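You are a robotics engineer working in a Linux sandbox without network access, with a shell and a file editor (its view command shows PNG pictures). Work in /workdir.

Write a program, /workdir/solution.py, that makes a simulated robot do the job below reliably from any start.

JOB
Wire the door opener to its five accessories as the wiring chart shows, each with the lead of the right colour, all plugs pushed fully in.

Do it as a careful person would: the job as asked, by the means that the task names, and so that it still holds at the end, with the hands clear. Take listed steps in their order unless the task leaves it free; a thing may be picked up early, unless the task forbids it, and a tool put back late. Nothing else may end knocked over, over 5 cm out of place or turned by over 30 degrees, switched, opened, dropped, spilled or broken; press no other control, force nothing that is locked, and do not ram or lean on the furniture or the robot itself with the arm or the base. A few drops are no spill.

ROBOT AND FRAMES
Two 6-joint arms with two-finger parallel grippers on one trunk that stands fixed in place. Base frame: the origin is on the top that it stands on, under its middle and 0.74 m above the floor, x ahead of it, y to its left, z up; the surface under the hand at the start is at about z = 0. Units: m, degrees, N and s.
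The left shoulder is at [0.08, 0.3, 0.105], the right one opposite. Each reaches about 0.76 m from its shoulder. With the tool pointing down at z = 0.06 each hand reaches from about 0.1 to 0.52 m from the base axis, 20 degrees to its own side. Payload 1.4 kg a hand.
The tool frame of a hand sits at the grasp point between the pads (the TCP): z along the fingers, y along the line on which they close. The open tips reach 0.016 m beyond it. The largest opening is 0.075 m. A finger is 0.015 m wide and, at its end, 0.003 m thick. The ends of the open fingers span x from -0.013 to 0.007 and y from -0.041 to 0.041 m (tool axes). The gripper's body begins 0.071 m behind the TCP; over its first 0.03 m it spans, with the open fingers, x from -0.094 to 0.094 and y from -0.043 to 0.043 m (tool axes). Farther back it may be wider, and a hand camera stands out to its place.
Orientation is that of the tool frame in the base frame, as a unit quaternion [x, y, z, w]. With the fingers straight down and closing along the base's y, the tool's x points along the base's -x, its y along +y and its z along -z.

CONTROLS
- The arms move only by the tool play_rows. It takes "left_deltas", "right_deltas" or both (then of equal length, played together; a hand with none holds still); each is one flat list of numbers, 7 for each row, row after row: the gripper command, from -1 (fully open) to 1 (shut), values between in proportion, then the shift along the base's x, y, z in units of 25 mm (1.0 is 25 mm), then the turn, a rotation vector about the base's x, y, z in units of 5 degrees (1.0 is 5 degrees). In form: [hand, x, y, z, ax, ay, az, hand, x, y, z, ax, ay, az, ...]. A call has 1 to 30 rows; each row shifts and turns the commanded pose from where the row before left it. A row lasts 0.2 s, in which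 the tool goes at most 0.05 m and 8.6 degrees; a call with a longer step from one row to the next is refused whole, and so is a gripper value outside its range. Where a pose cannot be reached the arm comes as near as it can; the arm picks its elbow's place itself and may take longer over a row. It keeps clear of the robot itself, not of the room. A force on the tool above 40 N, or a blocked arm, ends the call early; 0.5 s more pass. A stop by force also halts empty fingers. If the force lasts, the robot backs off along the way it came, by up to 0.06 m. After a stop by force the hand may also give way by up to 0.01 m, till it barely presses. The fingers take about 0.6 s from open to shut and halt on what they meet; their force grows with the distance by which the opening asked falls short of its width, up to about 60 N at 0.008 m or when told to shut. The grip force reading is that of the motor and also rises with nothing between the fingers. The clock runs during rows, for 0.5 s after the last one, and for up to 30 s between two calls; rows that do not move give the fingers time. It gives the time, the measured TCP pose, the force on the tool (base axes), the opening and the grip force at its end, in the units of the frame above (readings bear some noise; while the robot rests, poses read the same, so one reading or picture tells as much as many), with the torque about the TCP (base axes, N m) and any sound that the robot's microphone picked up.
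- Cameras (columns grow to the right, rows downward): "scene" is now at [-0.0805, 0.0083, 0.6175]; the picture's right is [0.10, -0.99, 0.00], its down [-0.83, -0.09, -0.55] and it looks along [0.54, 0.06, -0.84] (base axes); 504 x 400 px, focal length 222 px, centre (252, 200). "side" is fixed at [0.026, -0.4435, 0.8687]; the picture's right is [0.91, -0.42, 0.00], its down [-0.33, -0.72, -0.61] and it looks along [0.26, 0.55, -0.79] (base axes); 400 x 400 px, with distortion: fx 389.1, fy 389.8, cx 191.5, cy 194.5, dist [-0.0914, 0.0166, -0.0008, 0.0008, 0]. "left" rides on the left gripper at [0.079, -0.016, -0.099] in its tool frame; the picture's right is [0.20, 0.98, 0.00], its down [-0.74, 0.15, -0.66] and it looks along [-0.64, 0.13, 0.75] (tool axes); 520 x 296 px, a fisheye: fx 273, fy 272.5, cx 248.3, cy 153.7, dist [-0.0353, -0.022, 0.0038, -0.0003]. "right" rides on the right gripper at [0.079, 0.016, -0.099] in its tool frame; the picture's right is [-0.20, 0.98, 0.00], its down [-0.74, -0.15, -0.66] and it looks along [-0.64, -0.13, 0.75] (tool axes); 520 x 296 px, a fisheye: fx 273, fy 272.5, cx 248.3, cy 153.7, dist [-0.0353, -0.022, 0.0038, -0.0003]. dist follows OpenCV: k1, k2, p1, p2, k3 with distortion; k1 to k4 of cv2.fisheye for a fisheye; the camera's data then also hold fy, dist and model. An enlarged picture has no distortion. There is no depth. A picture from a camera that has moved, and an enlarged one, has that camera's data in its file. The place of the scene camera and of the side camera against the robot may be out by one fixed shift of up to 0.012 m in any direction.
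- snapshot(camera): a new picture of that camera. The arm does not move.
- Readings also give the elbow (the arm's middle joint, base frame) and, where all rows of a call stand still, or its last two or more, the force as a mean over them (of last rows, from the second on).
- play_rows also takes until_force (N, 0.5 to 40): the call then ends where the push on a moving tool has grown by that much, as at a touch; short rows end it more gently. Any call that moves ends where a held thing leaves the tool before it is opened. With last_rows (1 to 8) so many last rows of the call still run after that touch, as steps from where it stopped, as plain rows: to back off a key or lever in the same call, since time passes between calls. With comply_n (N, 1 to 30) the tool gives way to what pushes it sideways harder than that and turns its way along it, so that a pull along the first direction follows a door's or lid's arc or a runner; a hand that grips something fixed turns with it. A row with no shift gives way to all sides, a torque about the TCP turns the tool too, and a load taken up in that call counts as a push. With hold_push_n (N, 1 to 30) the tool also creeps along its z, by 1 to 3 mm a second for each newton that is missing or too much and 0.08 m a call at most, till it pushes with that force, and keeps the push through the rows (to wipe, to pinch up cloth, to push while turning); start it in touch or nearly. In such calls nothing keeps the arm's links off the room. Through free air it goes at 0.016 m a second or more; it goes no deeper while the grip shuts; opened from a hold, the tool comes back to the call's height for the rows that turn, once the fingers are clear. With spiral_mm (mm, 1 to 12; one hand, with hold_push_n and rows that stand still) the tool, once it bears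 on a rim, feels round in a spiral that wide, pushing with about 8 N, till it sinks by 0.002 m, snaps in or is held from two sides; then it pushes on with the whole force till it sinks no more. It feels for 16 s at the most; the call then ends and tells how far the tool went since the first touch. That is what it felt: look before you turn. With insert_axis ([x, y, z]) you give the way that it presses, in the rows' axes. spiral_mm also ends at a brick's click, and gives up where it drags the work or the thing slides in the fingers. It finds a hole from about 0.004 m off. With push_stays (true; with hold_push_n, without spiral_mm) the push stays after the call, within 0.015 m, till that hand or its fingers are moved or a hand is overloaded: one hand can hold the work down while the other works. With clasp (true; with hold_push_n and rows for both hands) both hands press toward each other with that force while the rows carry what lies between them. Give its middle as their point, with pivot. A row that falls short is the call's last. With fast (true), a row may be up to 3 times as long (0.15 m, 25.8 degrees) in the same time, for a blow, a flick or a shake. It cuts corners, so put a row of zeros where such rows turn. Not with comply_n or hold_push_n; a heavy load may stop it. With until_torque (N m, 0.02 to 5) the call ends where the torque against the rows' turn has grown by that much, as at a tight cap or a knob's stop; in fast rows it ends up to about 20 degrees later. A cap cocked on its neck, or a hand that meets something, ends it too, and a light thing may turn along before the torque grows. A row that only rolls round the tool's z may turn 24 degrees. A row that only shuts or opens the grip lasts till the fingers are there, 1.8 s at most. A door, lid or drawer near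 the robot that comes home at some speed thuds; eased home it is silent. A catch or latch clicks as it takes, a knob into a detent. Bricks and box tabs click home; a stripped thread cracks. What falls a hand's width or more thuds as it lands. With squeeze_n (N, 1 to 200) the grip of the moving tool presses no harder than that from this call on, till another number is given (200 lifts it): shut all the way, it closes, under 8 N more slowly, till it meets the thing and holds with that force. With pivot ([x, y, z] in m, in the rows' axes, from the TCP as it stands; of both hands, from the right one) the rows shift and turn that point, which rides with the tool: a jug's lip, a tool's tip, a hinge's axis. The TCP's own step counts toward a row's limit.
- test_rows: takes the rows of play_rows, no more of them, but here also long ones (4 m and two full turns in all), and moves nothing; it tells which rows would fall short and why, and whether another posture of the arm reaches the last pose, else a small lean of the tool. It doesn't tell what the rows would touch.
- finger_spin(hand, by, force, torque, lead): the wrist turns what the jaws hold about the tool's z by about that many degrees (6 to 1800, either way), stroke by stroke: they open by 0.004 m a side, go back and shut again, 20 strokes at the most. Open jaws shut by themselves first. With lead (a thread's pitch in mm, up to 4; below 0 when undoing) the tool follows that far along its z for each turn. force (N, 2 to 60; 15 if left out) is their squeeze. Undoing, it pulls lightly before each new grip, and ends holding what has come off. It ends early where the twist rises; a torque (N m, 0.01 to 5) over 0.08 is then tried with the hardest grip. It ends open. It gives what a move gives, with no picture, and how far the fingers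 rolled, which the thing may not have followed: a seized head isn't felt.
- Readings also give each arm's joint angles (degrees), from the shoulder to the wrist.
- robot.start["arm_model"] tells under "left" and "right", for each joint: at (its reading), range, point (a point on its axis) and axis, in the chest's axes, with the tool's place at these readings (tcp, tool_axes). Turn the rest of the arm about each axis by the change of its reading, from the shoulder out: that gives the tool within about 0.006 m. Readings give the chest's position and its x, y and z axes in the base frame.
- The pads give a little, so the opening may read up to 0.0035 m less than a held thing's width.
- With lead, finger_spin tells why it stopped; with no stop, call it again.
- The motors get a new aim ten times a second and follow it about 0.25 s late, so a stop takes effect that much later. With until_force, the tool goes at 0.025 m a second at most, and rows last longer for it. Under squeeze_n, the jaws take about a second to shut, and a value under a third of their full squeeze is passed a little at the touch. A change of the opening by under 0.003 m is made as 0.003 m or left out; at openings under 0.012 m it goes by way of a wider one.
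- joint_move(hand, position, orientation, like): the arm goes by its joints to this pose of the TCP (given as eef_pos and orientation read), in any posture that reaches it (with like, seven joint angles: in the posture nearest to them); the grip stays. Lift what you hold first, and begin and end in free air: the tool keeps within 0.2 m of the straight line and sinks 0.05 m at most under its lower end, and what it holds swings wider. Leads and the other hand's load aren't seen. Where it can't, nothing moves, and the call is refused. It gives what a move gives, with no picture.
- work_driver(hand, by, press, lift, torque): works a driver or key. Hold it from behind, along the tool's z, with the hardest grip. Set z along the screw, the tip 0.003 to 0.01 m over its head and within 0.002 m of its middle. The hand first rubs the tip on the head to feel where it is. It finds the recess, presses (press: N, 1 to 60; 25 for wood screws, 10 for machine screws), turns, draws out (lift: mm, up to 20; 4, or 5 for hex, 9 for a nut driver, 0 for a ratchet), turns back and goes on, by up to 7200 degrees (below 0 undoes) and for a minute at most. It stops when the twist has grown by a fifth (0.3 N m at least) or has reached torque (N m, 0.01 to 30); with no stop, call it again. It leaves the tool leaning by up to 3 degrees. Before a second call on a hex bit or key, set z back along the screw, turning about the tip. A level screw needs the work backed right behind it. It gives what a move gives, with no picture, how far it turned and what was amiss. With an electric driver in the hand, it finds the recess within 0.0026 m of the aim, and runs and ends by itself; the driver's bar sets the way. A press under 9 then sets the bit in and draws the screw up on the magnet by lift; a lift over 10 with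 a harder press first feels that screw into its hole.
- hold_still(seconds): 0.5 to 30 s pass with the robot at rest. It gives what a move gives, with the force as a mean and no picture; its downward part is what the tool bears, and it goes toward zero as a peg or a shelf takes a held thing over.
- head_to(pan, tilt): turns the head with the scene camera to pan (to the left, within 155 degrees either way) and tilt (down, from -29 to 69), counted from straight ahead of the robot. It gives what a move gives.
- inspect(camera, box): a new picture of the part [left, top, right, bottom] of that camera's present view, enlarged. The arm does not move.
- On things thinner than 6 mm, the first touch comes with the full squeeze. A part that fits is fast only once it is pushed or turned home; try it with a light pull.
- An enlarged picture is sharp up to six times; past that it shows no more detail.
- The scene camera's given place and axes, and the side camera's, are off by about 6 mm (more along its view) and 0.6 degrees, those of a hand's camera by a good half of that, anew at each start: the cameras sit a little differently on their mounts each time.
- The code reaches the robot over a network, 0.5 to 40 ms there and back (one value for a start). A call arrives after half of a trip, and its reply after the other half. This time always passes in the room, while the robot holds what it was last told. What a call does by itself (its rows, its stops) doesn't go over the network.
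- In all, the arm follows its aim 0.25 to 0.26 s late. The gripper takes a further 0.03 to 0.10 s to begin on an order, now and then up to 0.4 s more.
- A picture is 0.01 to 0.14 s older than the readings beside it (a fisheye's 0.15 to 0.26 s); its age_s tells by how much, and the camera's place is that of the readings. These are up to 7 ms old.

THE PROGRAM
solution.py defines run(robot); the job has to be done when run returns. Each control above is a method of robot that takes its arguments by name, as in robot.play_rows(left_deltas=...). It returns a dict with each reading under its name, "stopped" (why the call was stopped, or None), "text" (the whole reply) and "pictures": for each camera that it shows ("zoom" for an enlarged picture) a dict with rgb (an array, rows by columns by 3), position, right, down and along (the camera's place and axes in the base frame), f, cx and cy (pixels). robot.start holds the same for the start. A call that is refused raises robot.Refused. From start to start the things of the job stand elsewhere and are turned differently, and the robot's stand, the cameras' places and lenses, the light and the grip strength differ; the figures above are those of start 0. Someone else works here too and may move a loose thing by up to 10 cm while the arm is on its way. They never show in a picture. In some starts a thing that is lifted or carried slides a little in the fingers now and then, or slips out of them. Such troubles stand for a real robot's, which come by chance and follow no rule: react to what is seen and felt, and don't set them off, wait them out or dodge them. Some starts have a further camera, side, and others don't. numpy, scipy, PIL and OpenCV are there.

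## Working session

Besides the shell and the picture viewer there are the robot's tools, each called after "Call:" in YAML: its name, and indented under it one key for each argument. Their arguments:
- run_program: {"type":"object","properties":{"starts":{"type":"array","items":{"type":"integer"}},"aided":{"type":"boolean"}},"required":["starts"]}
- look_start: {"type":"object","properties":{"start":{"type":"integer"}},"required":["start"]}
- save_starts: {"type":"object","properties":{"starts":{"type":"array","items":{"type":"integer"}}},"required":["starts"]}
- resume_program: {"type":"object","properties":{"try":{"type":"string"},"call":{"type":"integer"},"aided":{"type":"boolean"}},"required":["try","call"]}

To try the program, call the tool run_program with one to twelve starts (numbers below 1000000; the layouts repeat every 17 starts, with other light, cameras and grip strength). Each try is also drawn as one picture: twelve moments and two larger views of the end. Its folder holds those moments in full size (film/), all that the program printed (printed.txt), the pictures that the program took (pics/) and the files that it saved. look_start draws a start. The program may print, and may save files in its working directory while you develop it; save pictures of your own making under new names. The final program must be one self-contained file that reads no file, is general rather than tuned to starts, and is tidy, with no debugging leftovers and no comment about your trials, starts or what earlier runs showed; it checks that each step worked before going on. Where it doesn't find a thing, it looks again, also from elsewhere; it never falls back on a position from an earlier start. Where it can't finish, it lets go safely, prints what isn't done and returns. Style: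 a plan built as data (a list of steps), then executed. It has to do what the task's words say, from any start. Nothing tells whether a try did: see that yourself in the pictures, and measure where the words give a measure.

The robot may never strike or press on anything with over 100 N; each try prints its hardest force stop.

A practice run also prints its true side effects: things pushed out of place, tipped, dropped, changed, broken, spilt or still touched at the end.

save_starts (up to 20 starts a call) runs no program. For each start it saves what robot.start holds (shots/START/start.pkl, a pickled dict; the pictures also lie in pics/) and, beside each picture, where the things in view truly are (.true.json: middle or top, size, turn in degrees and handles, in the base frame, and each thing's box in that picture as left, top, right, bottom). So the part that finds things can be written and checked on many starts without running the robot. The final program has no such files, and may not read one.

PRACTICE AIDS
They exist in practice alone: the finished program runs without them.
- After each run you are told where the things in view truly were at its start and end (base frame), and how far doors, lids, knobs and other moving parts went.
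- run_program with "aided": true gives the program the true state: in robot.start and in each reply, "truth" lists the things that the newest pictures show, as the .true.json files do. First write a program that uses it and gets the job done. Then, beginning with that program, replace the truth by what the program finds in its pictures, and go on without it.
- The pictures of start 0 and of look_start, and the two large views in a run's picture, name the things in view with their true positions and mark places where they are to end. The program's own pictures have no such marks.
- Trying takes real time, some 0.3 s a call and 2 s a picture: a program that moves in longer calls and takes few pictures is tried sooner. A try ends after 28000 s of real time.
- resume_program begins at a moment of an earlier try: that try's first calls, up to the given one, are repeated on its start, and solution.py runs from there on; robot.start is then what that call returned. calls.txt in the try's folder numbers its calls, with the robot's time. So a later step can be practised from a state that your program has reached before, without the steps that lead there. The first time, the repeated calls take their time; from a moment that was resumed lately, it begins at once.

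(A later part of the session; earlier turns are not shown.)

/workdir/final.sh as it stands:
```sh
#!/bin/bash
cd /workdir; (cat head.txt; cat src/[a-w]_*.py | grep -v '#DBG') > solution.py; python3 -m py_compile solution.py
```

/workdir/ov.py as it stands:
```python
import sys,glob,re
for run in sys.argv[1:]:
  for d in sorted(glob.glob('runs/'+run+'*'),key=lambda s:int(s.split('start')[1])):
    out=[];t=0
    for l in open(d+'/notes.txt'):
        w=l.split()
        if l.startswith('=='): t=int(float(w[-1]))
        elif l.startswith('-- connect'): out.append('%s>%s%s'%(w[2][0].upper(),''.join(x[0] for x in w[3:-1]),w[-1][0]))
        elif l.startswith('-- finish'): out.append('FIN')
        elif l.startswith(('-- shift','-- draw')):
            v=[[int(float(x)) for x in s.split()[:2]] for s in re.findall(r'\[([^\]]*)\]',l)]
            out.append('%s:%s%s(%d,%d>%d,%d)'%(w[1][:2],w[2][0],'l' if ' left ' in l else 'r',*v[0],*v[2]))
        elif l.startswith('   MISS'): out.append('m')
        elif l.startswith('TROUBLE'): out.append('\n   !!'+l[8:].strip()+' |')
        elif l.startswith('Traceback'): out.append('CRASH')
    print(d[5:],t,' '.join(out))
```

Call:
run_program:
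  starts: [119,118,136,135,117,113,112,115]

```text
start 119: the program ran to its end; ended at 917 s after 1265 calls; force stops 0; side effects: none; picture: runs/035_start119/film.png
truly, at the start (base frame, m): yellow lead middle [0.161, 0.079, 0.003]; yellow plug middle [0.261, 0.04, 0.008], turned -83.0 degrees; yellow plug middle [0.25, 0.139, 0.008], turned -83.0 degrees; white lead middle [0.222, 0.265, 0.003]; white plug middle [0.319, 0.217, 0.008], turned -89.0 degrees; white plug middle [0.316, 0.317, 0.008], turned -89.0 degrees; red lead middle [0.215, -0.102, 0.003]; red plug middle [0.321, -0.087, 0.008], turned -110.0 degrees; red plug middle [0.287, -0.181, 0.008], turned -110.0 degrees; purple lead middle [0.254, 0.071, 0.003]; purple plug middle [0.336, 0.142, 0.008], turned -77.0 degrees; purple plug middle [0.358, 0.044, 0.008], turned -77.0 degrees; orange lead middle [0.275, -0.207, 0.003]; orange plug middle [0.373, -0.163, 0.008], turned -94.0 degrees; orange plug middle [0.366, -0.263, 0.008], turned -94.0 degrees; wiring chart middle [0.66, 0.119, 0.168], turned -85.0 degrees
truly, at the end (base frame, m): yellow lead middle [0.325, 0.225, 0.032]; yellow plug middle [0.401, 0.11, 0.045], turned -90.0 degrees; yellow plug middle [0.401, 0.34, 0.045], turned -90.0 degrees; white lead middle [0.309, 0.198, 0.022]; white plug middle [0.401, 0.15, 0.045], turned -90.0 degrees; white plug middle [0.401, 0.245, 0.045], turned -90.0 degrees; red lead middle [0.313, -0.05, 0.025]; red plug middle [0.401, 0.03, 0.045], turned -90.0 degrees; red plug middle [0.401, -0.13, 0.045], turned -90.0 degrees; purple lead middle [0.319, -0.11, 0.032]; purple plug middle [0.4, -0.01, 0.045], turned -90.0 degrees; purple plug middle [0.4, -0.215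, 0.046], turned -90.0 degrees; orange lead middle [0.334, -0.177, 0.035]; orange plug middle [0.401, -0.05, 0.045], turned -90.0 degrees; orange plug middle [0.4, -0.305, 0.045], turned -91.0 degrees

start 118: the program ran to its end; ended at 855 s after 1042 calls; force stops 0; side effects: none; picture: runs/035_start118/film.png
truly, at the start (base frame, m): yellow lead middle [0.145, 0.061, 0.004]; yellow plug middle [0.246, 0.023, 0.008], turned -83.0 degrees; yellow plug middle [0.234, 0.123, 0.008], turned -83.0 degrees; white lead middle [0.251, 0.267, 0.003]; white plug middle [0.318, 0.183, 0.008], turned -113.0 degrees; white plug middle [0.358, 0.275, 0.008], turned -113.0 degrees; red lead middle [0.208, -0.119, 0.003]; red plug middle [0.316, -0.121, 0.008], turned -119.0 degrees; red plug middle [0.267, -0.209, 0.008], turned -119.0 degrees; purple lead middle [0.221, 0.05, 0.003]; purple plug middle [0.325, 0.077, 0.008], turned -103.0 degrees; purple plug middle [0.302, -0.02, 0.008], turned -103.0 degrees; orange lead middle [0.261, -0.41, 0.003]; orange plug middle [0.325, -0.324, 0.008], turned -64.0 degrees; orange plug middle [0.368, -0.415, 0.008], turned -64.0 degrees; wiring chart middle [0.66, 0.11, 0.168], turned -92.0 degrees
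truly, at the end (base frame, m): yellow lead middle [0.325, 0.174, 0.033]; yellow plug middle [0.401, 0.06, 0.045], turned -90.0 degrees; yellow plug middle [0.401, 0.29, 0.045], turned -90.0 degrees; white lead middle [0.308, 0.148, 0.024]; white plug middle [0.401, 0.1, 0.045], turned -90.0 degrees; white plug middle [0.401, 0.195, 0.045], turned -90.0 degrees; red lead middle [0.313, -0.1, 0.024]; red plug middle [0.401, -0.02, 0.045], turned -90.0 degrees; red plug middle [0.401, -0.18, 0.045], turned -90.0 degrees; purple lead middle [0.319, -0.163, 0.029]; purple plug middle [0.401, -0.06, 0.045], turned -89.0 degrees; purple plug middle [0.401, -0.265, 0.044], turned -90.0 degrees; orange lead middle [0.334, -0.227, 0.035]; orange plug middle [0.401, -0.1, 0.045], turned -90.0 degrees; orange plug middle [0.4, -0.355, 0.044], turned -91.0 degrees

start 136: the program ran to its end; ended at 877 s after 1213 calls; force stops 2, the hardest at 41 N; side effects: none; picture: runs/035_start136/film.png
truly, at the start (base frame, m): yellow lead middle [0.161, 0.079, 0.003]; yellow plug middle [0.261, 0.04, 0.008], turned -83.0 degrees; yellow plug middle [0.25, 0.139, 0.008], turned -83.0 degrees; white lead middle [0.222, 0.265, 0.003]; white plug middle [0.319, 0.217, 0.008], turned -89.0 degrees; white plug middle [0.316, 0.317, 0.008], turned -89.0 degrees; red lead middle [0.215, -0.102, 0.003]; red plug middle [0.321, -0.087, 0.008], turned -110.0 degrees; red plug middle [0.287, -0.181, 0.008], turned -110.0 degrees; purple lead middle [0.254, 0.071, 0.003]; purple plug middle [0.336, 0.142, 0.008], turned -77.0 degrees; purple plug middle [0.358, 0.044, 0.008], turned -77.0 degrees; orange lead middle [0.275, -0.207, 0.003]; orange plug middle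 [0.373, -0.163, 0.008], turned -94.0 degrees; orange plug middle [0.366, -0.263, 0.008], turned -94.0 degrees; wiring chart middle [0.66, 0.119, 0.168], turned -85.0 degrees
truly, at the end (base frame, m): yellow lead middle [0.324, 0.225, 0.033]; yellow plug middle [0.4, 0.11, 0.045], turned -91.0 degrees; yellow plug middle [0.401, 0.34, 0.045], turned -90.0 degrees; white lead middle [0.308, 0.197, 0.024]; white plug middle [0.401, 0.15, 0.045], turned -90.0 degrees; white plug middle [0.401, 0.245, 0.045], turned -90.0 degrees; red lead middle [0.313, -0.05, 0.026]; red plug middle [0.401, 0.03, 0.045], turned -90.0 degrees; red plug middle [0.401, -0.13, 0.045], turned -90.0 degrees; purple lead middle [0.319, -0.111, 0.032]; purple plug middle [0.401, -0.01, 0.045], turned -90.0 degrees; purple plug middle [0.401, -0.215, 0.045], turned -90.0 degrees; orange lead middle [0.334, -0.177, 0.035]; orange plug middle [0.401, -0.05, 0.045], turned -90.0 degrees; orange plug middle [0.401, -0.305, 0.045], turned -91.0 degrees

start 135: the program ran to its end; ended at 891 s after 1079 calls; force stops 0; side effects: none; picture: runs/035_start135/film.png
truly, at the start (base frame, m): yellow lead middle [0.145, 0.061, 0.004]; yellow plug middle [0.246, 0.023, 0.008], turned -83.0 degrees; yellow plug middle [0.234, 0.123, 0.008], turned -83.0 degrees; white lead middle [0.251, 0.267, 0.003]; white plug middle [0.318, 0.183, 0.008], turned -113.0 degrees; white plug middle [0.358, 0.275, 0.008], turned -113.0 degrees; red lead middle [0.208, -0.119, 0.003]; red plug middle [0.316, -0.121, 0.008], turned -119.0 degrees; red plug middle [0.267, -0.209, 0.008], turned -119.0 degrees; purple lead middle [0.221, 0.05, 0.003]; purple plug middle [0.325, 0.077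, 0.008], turned -103.0 degrees; purple plug middle [0.302, -0.02, 0.008], turned -103.0 degrees; orange lead middle [0.261, -0.41, 0.003]; orange plug middle [0.325, -0.324, 0.008], turned -64.0 degrees; orange plug middle [0.368, -0.415, 0.008], turned -64.0 degrees; wiring chart middle [0.66, 0.11, 0.168], turned -92.0 degrees
truly, at the end (base frame, m): yellow lead middle [0.324, 0.174, 0.032]; yellow plug middle [0.401, 0.06, 0.045], turned -91.0 degrees; yellow plug middle [0.401, 0.29, 0.045], turned -90.0 degrees; white lead middle [0.309, 0.148, 0.023]; white plug middle [0.401, 0.1, 0.045], turned -90.0 degrees; white plug middle [0.401, 0.195, 0.045], turned -90.0 degrees; red lead middle [0.313, -0.099, 0.025]; red plug middle [0.401, -0.02, 0.045], turned -90.0 degrees; red plug middle [0.4, -0.18, 0.044], turned -90.0 degrees; purple lead middle [0.319, -0.163, 0.029]; purple plug middle [0.401, -0.06, 0.045], turned -90.0 degrees; purple plug middle [0.401, -0.265, 0.045], turned -90.0 degrees; orange lead middle [0.334, -0.227, 0.035]; orange plug middle [0.401, -0.1, 0.045], turned -90.0 degrees; orange plug middle [0.401, -0.355, 0.045], turned -91.0 degrees

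start 117: the program ran to its end; ended at 870 s after 975 calls; force stops 0; side effects: none; picture: runs/035_start117/film.png
truly, at the start (base frame, m): yellow lead middle [0.23, 0.301, 0.003]; yellow plug middle [0.293, 0.214, 0.008], turned -117.0 degrees; yellow plug middle [0.338, 0.303, 0.008], turned -116.0 degrees; white lead middle [0.181, 0.378, 0.004]; white plug middle [0.288, 0.361, 0.008], turned -72.0 degrees; white plug middle [0.255, 0.456, 0.008], turned -71.0 degrees; red lead middle [0.231, 0.062, 0.004]; red plug middle [0.333, 0.099, 0.008], turned -97.0 degrees; red plug middle [0.319, 0.0, 0.008], turned -98.0 degrees; purple lead middle [0.271, 0.097, 0.003]; purple plug middle [0.36, 0.158, 0.008], turned -83.0 degrees; purple plug middle [0.371, 0.058, 0.008], turned -83.0 degrees; orange lead middle [0.23, -0.209, 0.003]; orange plug middle [0.315, -0.144, 0.008], turned -80.0 degrees; orange plug middle [0.332, -0.242, 0.008], turned -80.0 degrees; wiring chart middle [0.659, 0.158, 0.168], turned -89.0 degrees
truly, at the end (base frame, m): yellow lead middle [0.325, 0.275, 0.031]; yellow plug middle [0.401, 0.16, 0.045], turned -90.0 degrees; yellow plug middle [0.4, 0.39, 0.044], turned -90.0 degrees; white lead middle [0.309, 0.248, 0.022]; white plug middle [0.401, 0.2, 0.045], turned -90.0 degrees; white plug middle [0.401, 0.295, 0.045], turned -90.0 degrees; red lead middle [0.314, 0.0, 0.024]; red plug middle [0.401, 0.08, 0.045], turned -90.0 degrees; red plug middle [0.401, -0.08, 0.045], turned -89.0 degrees; purple lead middle [0.319, -0.063, 0.032]; purple plug middle [0.401, 0.04, 0.045], turned -89.0 degrees; purple plug middle [0.4, -0.165, 0.046], turned -89.0 degrees; orange lead middle [0.333,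 -0.129, 0.035]; orange plug middle [0.4, -0.001, 0.045], turned -88.0 degrees; orange plug middle [0.401, -0.255, 0.045], turned -91.0 degrees

start 113: the program ran to its end; ended at 899 s after 995 calls; force stops 1, the hardest at 40 N; side effects: none; picture: runs/035_start113/film.png
truly, at the start (base frame, m): yellow lead middle [0.175, 0.165, 0.004]; yellow plug middle [0.251, 0.088, 0.008], turned -107.0 degrees; yellow plug middle [0.281, 0.184, 0.008], turned -109.0 degrees; white lead middle [0.263, 0.198, 0.003]; white plug middle [0.37, 0.183, 0.008], turned -70.0 degrees; white plug middle [0.336, 0.277, 0.008], turned -70.0 degrees; red lead middle [0.241, -0.106, 0.003]; red plug middle [0.349, -0.095, 0.008], turned -112.0 degrees; red plug middle [0.311, -0.188, 0.008], turned -112.0 degrees; purple lead middle [0.217, 0.01, 0.003]; purple plug middle [0.318, 0.049, 0.008], turned -96.0 degrees; purple plug middle [0.306, -0.05, 0.008], turned -96.0 degrees; orange lead middle [0.214, -0.331, 0.003]; orange plug middle [0.315, -0.294, 0.008], turned -98.0 degrees; orange plug middle [0.302, -0.393, 0.008], turned -98.0 degrees; wiring chart middle [0.645, -0.006, 0.168], turned -96.0 degrees
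truly, at the end (base frame, m): yellow lead middle [0.324, 0.175, 0.03]; yellow plug middle [0.401, 0.061, 0.045], turned -92.0 degrees; yellow plug middle [0.4, 0.289, 0.045], turned -88.0 degrees; white lead middle [0.308, 0.15, 0.027]; white plug middle [0.401, 0.1, 0.045], turned -91.0 degrees; white plug middle [0.401, 0.195, 0.045], turned -90.0 degrees; red lead middle [0.313, -0.1, 0.025]; red plug middle [0.401, -0.02, 0.045], turned -89.0 degrees; red plug middle [0.4, -0.18, 0.045], turned -91.0 degrees; purple lead middle [0.319, -0.162, 0.031]; purple plug middle [0.401, -0.06, 0.045], turned -90.0 degrees; purple plug middle [0.4, -0.265, 0.045], turned -90.0 degrees; orange lead middle [0.333, -0.229, 0.037]; orange plug middle [0.4, -0.101, 0.045], turned -88.0 degrees; orange plug middle [0.401, -0.355, 0.045], turned -90.0 degrees

start 112: the program ran to its end; ended at 909 s after 1275 calls; force stops 0; side effects: none; picture: runs/035_start112/film.png
truly, at the start (base frame, m): yellow lead middle [0.162, 0.013, 0.003]; yellow plug middle [0.27, 0.009, 0.008], turned -65.0 degrees; yellow plug middle [0.227, 0.099, 0.008], turned -65.0 degrees; white lead middle [0.31, 0.431, 0.003]; white plug middle [0.36, 0.336, 0.008], turned -125.0 degrees; white plug middle [0.417, 0.418, 0.008], turned -125.0 degrees; red lead middle [0.223, -0.199, 0.003]; red plug middle [0.284, -0.11, 0.008], turned -62.0 degrees; red plug middle [0.331, -0.199, 0.008], turned -62.0 degrees; purple lead middle [0.271, 0.126, 0.006]; purple plug middle [0.362, 0.158, 0.008], turned -100.0 degrees; purple plug middle [0.345, 0.059, 0.008], turned -100.0 degrees; orange lead middle [0.176, -0.359, 0.003]; orange plug middle [0.245, -0.277, 0.008],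 turned -68.0 degrees; orange plug middle [0.283, -0.369, 0.008], turned -68.0 degrees; wiring chart middle [0.654, 0.09, 0.168], turned -92.0 degrees
truly, at the end (base frame, m): yellow lead middle [0.325, 0.175, 0.027]; yellow plug middle [0.4, 0.06, 0.044], turned -91.0 degrees; yellow plug middle [0.4, 0.29, 0.044], turned -90.0 degrees; white lead middle [0.308, 0.148, 0.024]; white plug middle [0.401, 0.1, 0.044], turned -90.0 degrees; white plug middle [0.401, 0.195, 0.044], turned -90.0 degrees; red lead middle [0.313, -0.101, 0.025]; red plug middle [0.401, -0.02, 0.045], turned -89.0 degrees; red plug middle [0.401, -0.18, 0.045], turned -90.0 degrees; purple lead middle [0.327, -0.164, 0.032]; purple plug middle [0.401, -0.06, 0.045], turned -89.0 degrees; purple plug middle [0.401, -0.265, 0.045], turned -90.0 degrees; orange lead middle [0.333, -0.228, 0.037]; orange plug middle [0.401, -0.1, 0.045], turned -89.0 degrees; orange plug middle [0.401, -0.355, 0.045], turned -91.0 degrees

start 115: the program ran to its end; ended at 812 s after 985 calls; force stops 0; side effects: none; picture: runs/035_start115/film.png
truly, at the start (base frame, m): yellow lead middle [0.253, 0.069, 0.003]; yellow plug middle [0.335, 0.0, 0.008], turned -102.0 degrees; yellow plug middle [0.357, 0.098, 0.008], turned -102.0 degrees; white lead middle [0.165, 0.271, 0.003]; white plug middle [0.272, 0.254, 0.008], turned -71.0 degrees; white plug middle [0.239, 0.349, 0.008], turned -71.0 degrees; red lead middle [0.26, -0.168, 0.003]; red plug middle [0.343, -0.099, 0.008], turned -78.0 degrees; red plug middle [0.364, -0.197, 0.008], turned -78.0 degrees; purple lead middle [0.247, 0.001, 0.004]; purple plug middle [0.341, 0.052, 0.008], turned -89.0 degrees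; purple plug middle [0.342, -0.048, 0.008], turned -89.0 degrees; orange lead middle [0.245, -0.322, 0.003]; orange plug middle [0.322, -0.248, 0.008], turned -74.0 degrees; orange plug middle [0.35, -0.344, 0.008], turned -74.0 degrees; wiring chart middle [0.659, 0.078, 0.168], turned -85.0 degrees
truly, at the end (base frame, m): yellow lead middle [0.326, 0.174, 0.028]; yellow plug middle [0.401, 0.06, 0.045], turned -90.0 degrees; yellow plug middle [0.4, 0.29, 0.044], turned -90.0 degrees; white lead middle [0.308, 0.147, 0.025]; white plug middle [0.401, 0.1, 0.045], turned -90.0 degrees; white plug middle [0.401, 0.195, 0.044], turned -90.0 degrees; red lead middle [0.313, -0.1, 0.023]; red plug middle [0.4, -0.02, 0.044], turned -90.0 degrees; red plug middle [0.401, -0.18, 0.045], turned -90.0 degrees; purple lead middle [0.319, -0.162, 0.029]; purple plug middle [0.4, -0.06, 0.044], turned -90.0 degrees; purple plug middle [0.4, -0.265, 0.044], turned -90.0 degrees; orange lead middle [0.334, -0.227, 0.033]; orange plug middle [0.401, -0.1, 0.045], turned -90.0 degrees; orange plug middle [0.4, -0.354, 0.045], turned -92.0 degrees
```

```bash
cd /workdir; python3 ov.py 035 | cut -c1-330; grep -c "give way" runs/035*/notes.txt; grep -B4 "force on the tool" runs/035*/notes.txt | cut -c1-190
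```

```text
035_start112 907 R>WBr R>p4r sh:pl(367,159>350,125) sh:pl(349,60>212,-112) P>p5r sh:pr(223,-137>350,-237) P>Kr sh:yl(237,33>350,237) Y>p2l Y>BSl sh:wl(427,422>362,400) sh:wl(366,341>312,325) W>p1l W>BRl O>BBr O>p6r
035_start113 897 sh:pr(304,-50>225,-187) sh:pr(279,-7>325,25) R>WBr R>p4r P>p5r sh:pr(239,-191>337,-237) 
   !!290 the purple plug lies out of reach | sh:pr(239,-191>300,-225) P>Kr Y>p2l m Y>BSl dr:wl(331,276>281,257) dr:wl(364,183>263,111) W>BRl dr:wr(323,104>280,115) W>p1l O>BBr O>p6r
035_start115 810 sh:pr(361,-40>225,-87) R>WBr R>p4r O>BBr O>p6r m P>p5r sh:pr(213,-123>237,-137) 
   !!368 the purple plug lies out of reach | sh:pr(213,-123>275,-200) P>Kr Y>p2l Y>BSl sh:wl(256,372>325,337) sh:wl(288,270>275,125) sh:wl(294,309>262,225) W>p1l W>BRl
035_start117 868 sh:wl(282,360>337,250) W>BRl W>p1l R>p4l R>WBr O>BBr O>p6r dr:pr(367,55>244,45) sh:pl(232,50>250,-100) P>p5l P>Kr m dr:yl(330,299>281,321) dr:yl(287,212>218,239) Y>p2l dr:yl(251,293>229,254) sh:yl(197,263>337,350) Y>BSl
035_start118 853 sh:wl(358,272>325,325) sh:yl(231,118>187,175) W>p1l W>BRl Y>p2l m sh:yl(202,186>312,250) Y>BSl sh:pr(300,-26>237,-25) R>WBr R>p4r dr:pr(322,71>250,90) sh:pr(246,-42>287,-225) P>p5r P>Kr O>BBr O>p6r
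035_start119 915 sh:wl(310,319>312,375) sh:yl(243,140>200,150) W>p1l W>BRl Y>p2l m sh:yl(225,203>337,300) Y>BSl R>WBr R>p4r O>BBr O>p6r dr:pl(328,142>265,130) sh:pl(288,44>237,-137) P>p5l m sh:pr(256,-139>250,-175) P>Kr m
035_start135 889 sh:wl(364,262>262,250) sh:yl(240,113>237,62) W>p1l W>BRl Y>p2l m m sh:yl(258,72>350,225) Y>BSl sh:pr(305,-29>237,-25) R>WBr R>p4r dr:pr(329,66>258,87) sh:pr(249,-39>300,-225) P>p5r P>Kr O>BBr O>p6r
035_start136 875 sh:wl(303,322>337,387) W>BRl W>p1l m Y>p2l m Y>BSl R>WBr R>p4r O>BBr O>p6r dr:pl(323,143>260,131) 
   !!607 the left arm could not make its move | sh:pl(282,45>225,-137) P>p5l sh:pr(239,-145>250,-162) P>Kr FIN
runs/035_start112/notes.txt:0
runs/035_start113/notes.txt:0
runs/035_start115/notes.txt:0
runs/035_start117/notes.txt:0
runs/035_start118/notes.txt:1
runs/035_start119/notes.txt:1
runs/035_start135/notes.txt:1
runs/035_start136/notes.txt:1
runs/035_start113/notes.txt-   tug [-0.0 -0.0 -0.0  0.1 -0.0 -0.1]
runs/035_start113/notes.txt-STOP left stopped in row 8 (left hand): the arm was blocked; the commanded pose is now the measured one [385.1 290.1  66.5] [ 0.0  0.6 -2.9] False
runs/035_start113/notes.txt-   push 21 [-20.2   0.8   1.4] 0 0 
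runs/035_start113/notes.txt-   push 25 [-26.0   0.6  10.2] 0 0 
runs/035_start113/notes.txt:STOP left stopped in row 4 (left hand): the force on the tool passed its limit at 40 N (the readings are from after the stop); the commanded pose is now the measu
--
runs/035_start136/notes.txt-   push 25 [-16.0  -1.5   6.6] -3.50 0 
runs/035_start136/notes.txt-   push 25 [-33.4   5.6   1.5] 0 3.50 
runs/035_start136/notes.txt-   push 25 [-33.8  -1.9   3.4] 0 -3.50 
runs/035_start136/notes.txt-   push 30 [-35.5   4.2   7.4] 0 0 
runs/035_start136/notes.txt:STOP left stopped in row 3 (left hand): the force on the tool passed its limit at 40 N (the readings are from after the stop); the commanded pose is now the measu
runs/035_start136/notes.txt-   push 30 [ 1.8 -1.1 -0.1] 3.50 0 
runs/035_start136/notes.txt-STOP left stopped in row 8 (left hand): the arm was blocked; the commanded pose is now the measured one [384.5 245.5  60.1] [0.1 0.0 0.3] False
runs/035_start136/notes.txt-   push 30 [-24.2   1.2  15.4] -3.50 0 
runs/035_start136/notes.txt-   push 30 [-36.8   5.4   8.8] 0 3.50 
runs/035_start136/notes.txt:STOP left stopped in row 4 (left hand): the force on the tool passed its limit at 41 N (the readings are from after the stop); the commanded pose is now the measu
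```

```bash
cd /workdir && ./final.sh && python3 lint.py; awk 'length>120{print FILENAME": "FNR}' solution.py; grep -n "note(\|keep(\|truth\|REC\b\|DBG\|marks\|open(\|pickle\|print(" solution.py; diff <(cat src_v7/[a-w]_*.py | grep -v DBG) <(tail -n +8 solution.py); md5sum solution.py; cp solution.py final_v1.py
```

```text
unused local find_lead mask
2040:        print("Not done:", line)
125a126
> SIDES = ("left", "right")
238c239
<         self.position, self.axes, self.jacobian = self.forward(self.q)
---
>         self.position, self.axes, _ = self.forward(self.q)
621c622
< RING_RADIUS, HOLE_RADIUS = 0.00807, 0.0033
---
> RING_RADIUS = 0.00807
846c847
<         self.whole = self.tint = self.origin = self.axes = self.span = None
---
>         self.whole = self.tint = self.upper_arms = self.origin = self.axes = self.span = None
856c857,860
<         self.robot.head_to(pan=pan, tilt=tilt)
---
>         start, reply = self.robot.start, self.robot.head_to(pan=pan, tilt=tilt)
>         shoulders = np.add([start["arm_model"][side]["point"][1] for side in SIDES], start["chest position"])
>         feet, elbows = shoulders * [1, 1, 0], [reply[side + "_elbow"] for side in SIDES]
>         self.upper_arms = np.linspace([feet, shoulders], [shoulders, elbows], 15).reshape(-1, 3)
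940a945,949
>     def behind_arm(self, point):
>         """Whether the head sees one of the robot's own arms, which are partly white, in place of this point."""
>         eye = self.whole.position
>         return np.linalg.norm(np.cross(self.upper_arms - eye, unit(point - eye)), axis=1).min() < 0.045
> 
1013c1022,1023
<             return self.on_open_table(point) and all(distance(raised, self.seat(name)) > 0.02 for name in standing)
---
>             return (self.on_open_table(point) and not self.behind_arm(point)
>                     and all(distance(raised, self.seat(name)) > 0.02 for name in standing))
1020,1022d1029
<         plugs = [Plug(centre, axes) for _, centre, axes in distinct(found, 0.02)[:2 - len(standing)]]
<         leftward = np.cross(UP, sum((plug.axes[:, 0] for plug in plugs), 0.4 * heading(0)))
<         self.loose[lead.colour] = sorted(plugs, key=lambda plug: -plug.centre @ leftward)
1025a1033,1041
>         plugs = [Plug(centre, axes) for _, centre, axes in distinct(found, 0.02)[:2 - len(standing)]]
>         self.loose[lead.colour] = self.left_to_right(lead.colour, plugs)
> 
>     def left_to_right(self, colour, plugs):
>         """A lead's plugs in their order, as it would be if the lead did not cross itself."""
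>         leftward = np.cross(UP, sum((plug.axes[:, 0] for plug in plugs), 0.4 * heading(0)))
>         plugs = sorted(plugs, key=lambda plug: -plug.centre @ leftward)
>         crossed = len(plugs) == 2 and self.curl(colour, plugs[1]) - self.curl(colour, plugs[0]) > np.pi / 2
>         return plugs[::-1] if crossed else plugs
1049a1066,1070
>     def nested(self, inner, outer):
>         """Whether both sockets of one lead lie between those of another."""
>         (left, right), (outer_left, outer_right) = self.extent(inner), self.extent(outer)
>         return outer_right < right and left < outer_left
> 
1060a1082,1086
>     def curl(self, colour, plug):
>         """How far the cable behind a loose plug turns: one way from a lead's left plug, the other from its right."""
>         yaws = np.unwrap([yaw_of(pose.axes[:, 0]) for pose in [plug] + self.trace(colour, plug)])
>         return yaws[-1] - yaws[0]
> 
1163,1167c1189,1190
<             *slid, better = max((fit_plug(view, centre + axes @ [ahead, 0, up], axes @ rot([0, pitch, 0]), rate,
<                                           [0.003, 0.0006, 0.003, 0.01, 0.1, 0.01], 0.003, hidden)
<                                  for ahead in (0, -0.006, 0.006) for up in (0, -0.004, 0.004)
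<                                  for pitch in deg([0, -14, 14])), key=lambda fit: fit[2])
<             if better > max(match + 0.12, 0.55):
---
>             *slid, better = self.search(view, centre, axes, rate, hidden)
>             if better > max(match + 0.12, 0.5):
1173a1197,1206
>     def search(self, view, centre, axes, rate, hidden):
>         """Where the plug has slid from this pose. Little of its outline shows, so the least change is preferred."""
>         fits, square = [], self.arm.axes @ leaning(LEAN).T
>         for ahead, up, pitch in itertools.product((0, -0.006, 0.006), (0, -0.004, 0.004), deg([0, -14, 14])):
>             moved, turned, match = fit_plug(view, centre + axes @ [ahead, 0, up], axes @ rot([0, pitch, 0]), rate,
>                                             [0.003, 0.0006, 0.003, 0.01, 0.015, 0.01], 0.003, hidden)
>             turn = min(np.linalg.norm(rotvec(usual.T @ turned)) for usual in (axes, square))
>             fits.append((moved, turned, match - 1.2 * turn - 20 * distance(moved, centre)))
>         return max(fits, key=lambda fit: fit[2])
> 
1216c1249
<         self.arms = [Arm(robot, side) for side in ("left", "right")]
---
>         self.arms = [Arm(robot, side) for side in SIDES]
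1710,1711c1743,1744
<             nested = all(bench.under_arch([later], bench.seat(name), 0) for name in first.sockets)
<             return 5 * (later in bench.above[first]) + 2 * nested + buried + 0.4 * crowded + 0.3 * fenced
---
>             return (5 * (later in bench.above[first]) + 2 * bench.nested(first, later)
>                     + buried + 0.4 * crowded + 0.3 * fenced)
1770c1803,1806
<         free = (bench.on_open_table(points, 0.065) & (distance(points, end.mate) < CABLE_LENGTH - 0.04)
---
>         apart, farthest = distance(points, end.mate), CABLE_LENGTH - 0.04
>         if end.mate_socket not in bench.standing:   # a loose lead is not spread much wider than it is to hang
>             farthest = min(farthest, np.ptp(bench.extent(end.lead)) + 0.13)
>         free = (bench.on_open_table(points, 0.065) & (apart > 0.042) & (apart < farthest)
1813c1849
<         gain, arm, grasp, place, end = max(moves, key=lambda move: move[0])
---
>         _, arm, grasp, place, end = max(moves, key=lambda move: move[0])
1859c1895
<             if self.done(self.lead) == 2 or not self.shift(buried):
---
>             if self.done(self.lead) == 2 or not (self.shift(buried, -0.2) or self.give_way(buried)):
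1861a1898,1905
>     def give_way(self, ends):
>         """Let a lead go first that can't be moved aside and is to hang within this one. False if there is none."""
>         inner = next((end.lead for end in ends if self.bench.nested(end.lead, self.lead)), None)
>         if inner is None or self.bench.standing & set(self.lead.sockets):
>             return False
>         self.lead, self.later = inner, [self.lead] + [lead for lead in self.later if lead is not inner]
>         return True
> 
1879a1924,1925
>                 bench.turn_head(next(bench.head_poses))
>                 self.up_to_date = False
1893c1939
<         end = min(ends, key=drawbacks)
---
>         end, *other = sorted(ends, key=drawbacks)
1898c1944
<                 or self.connect(end) or self.shift([end]) or self.draw(end))
---
>                 or any(self.connect(e) or self.shift([e]) or self.draw(e) for e in [end] + other))
1969c2015
<             except (Trouble, job.bench.robot.Refused, np.linalg.LinAlgError) as trouble:
---
>             except (Trouble, job.bench.robot.Refused, ValueError, cv2.error) as trouble:    # or a fit that broke down
b9e4d455bfc66d3fefa35a53e2b0e308  solution.py
```

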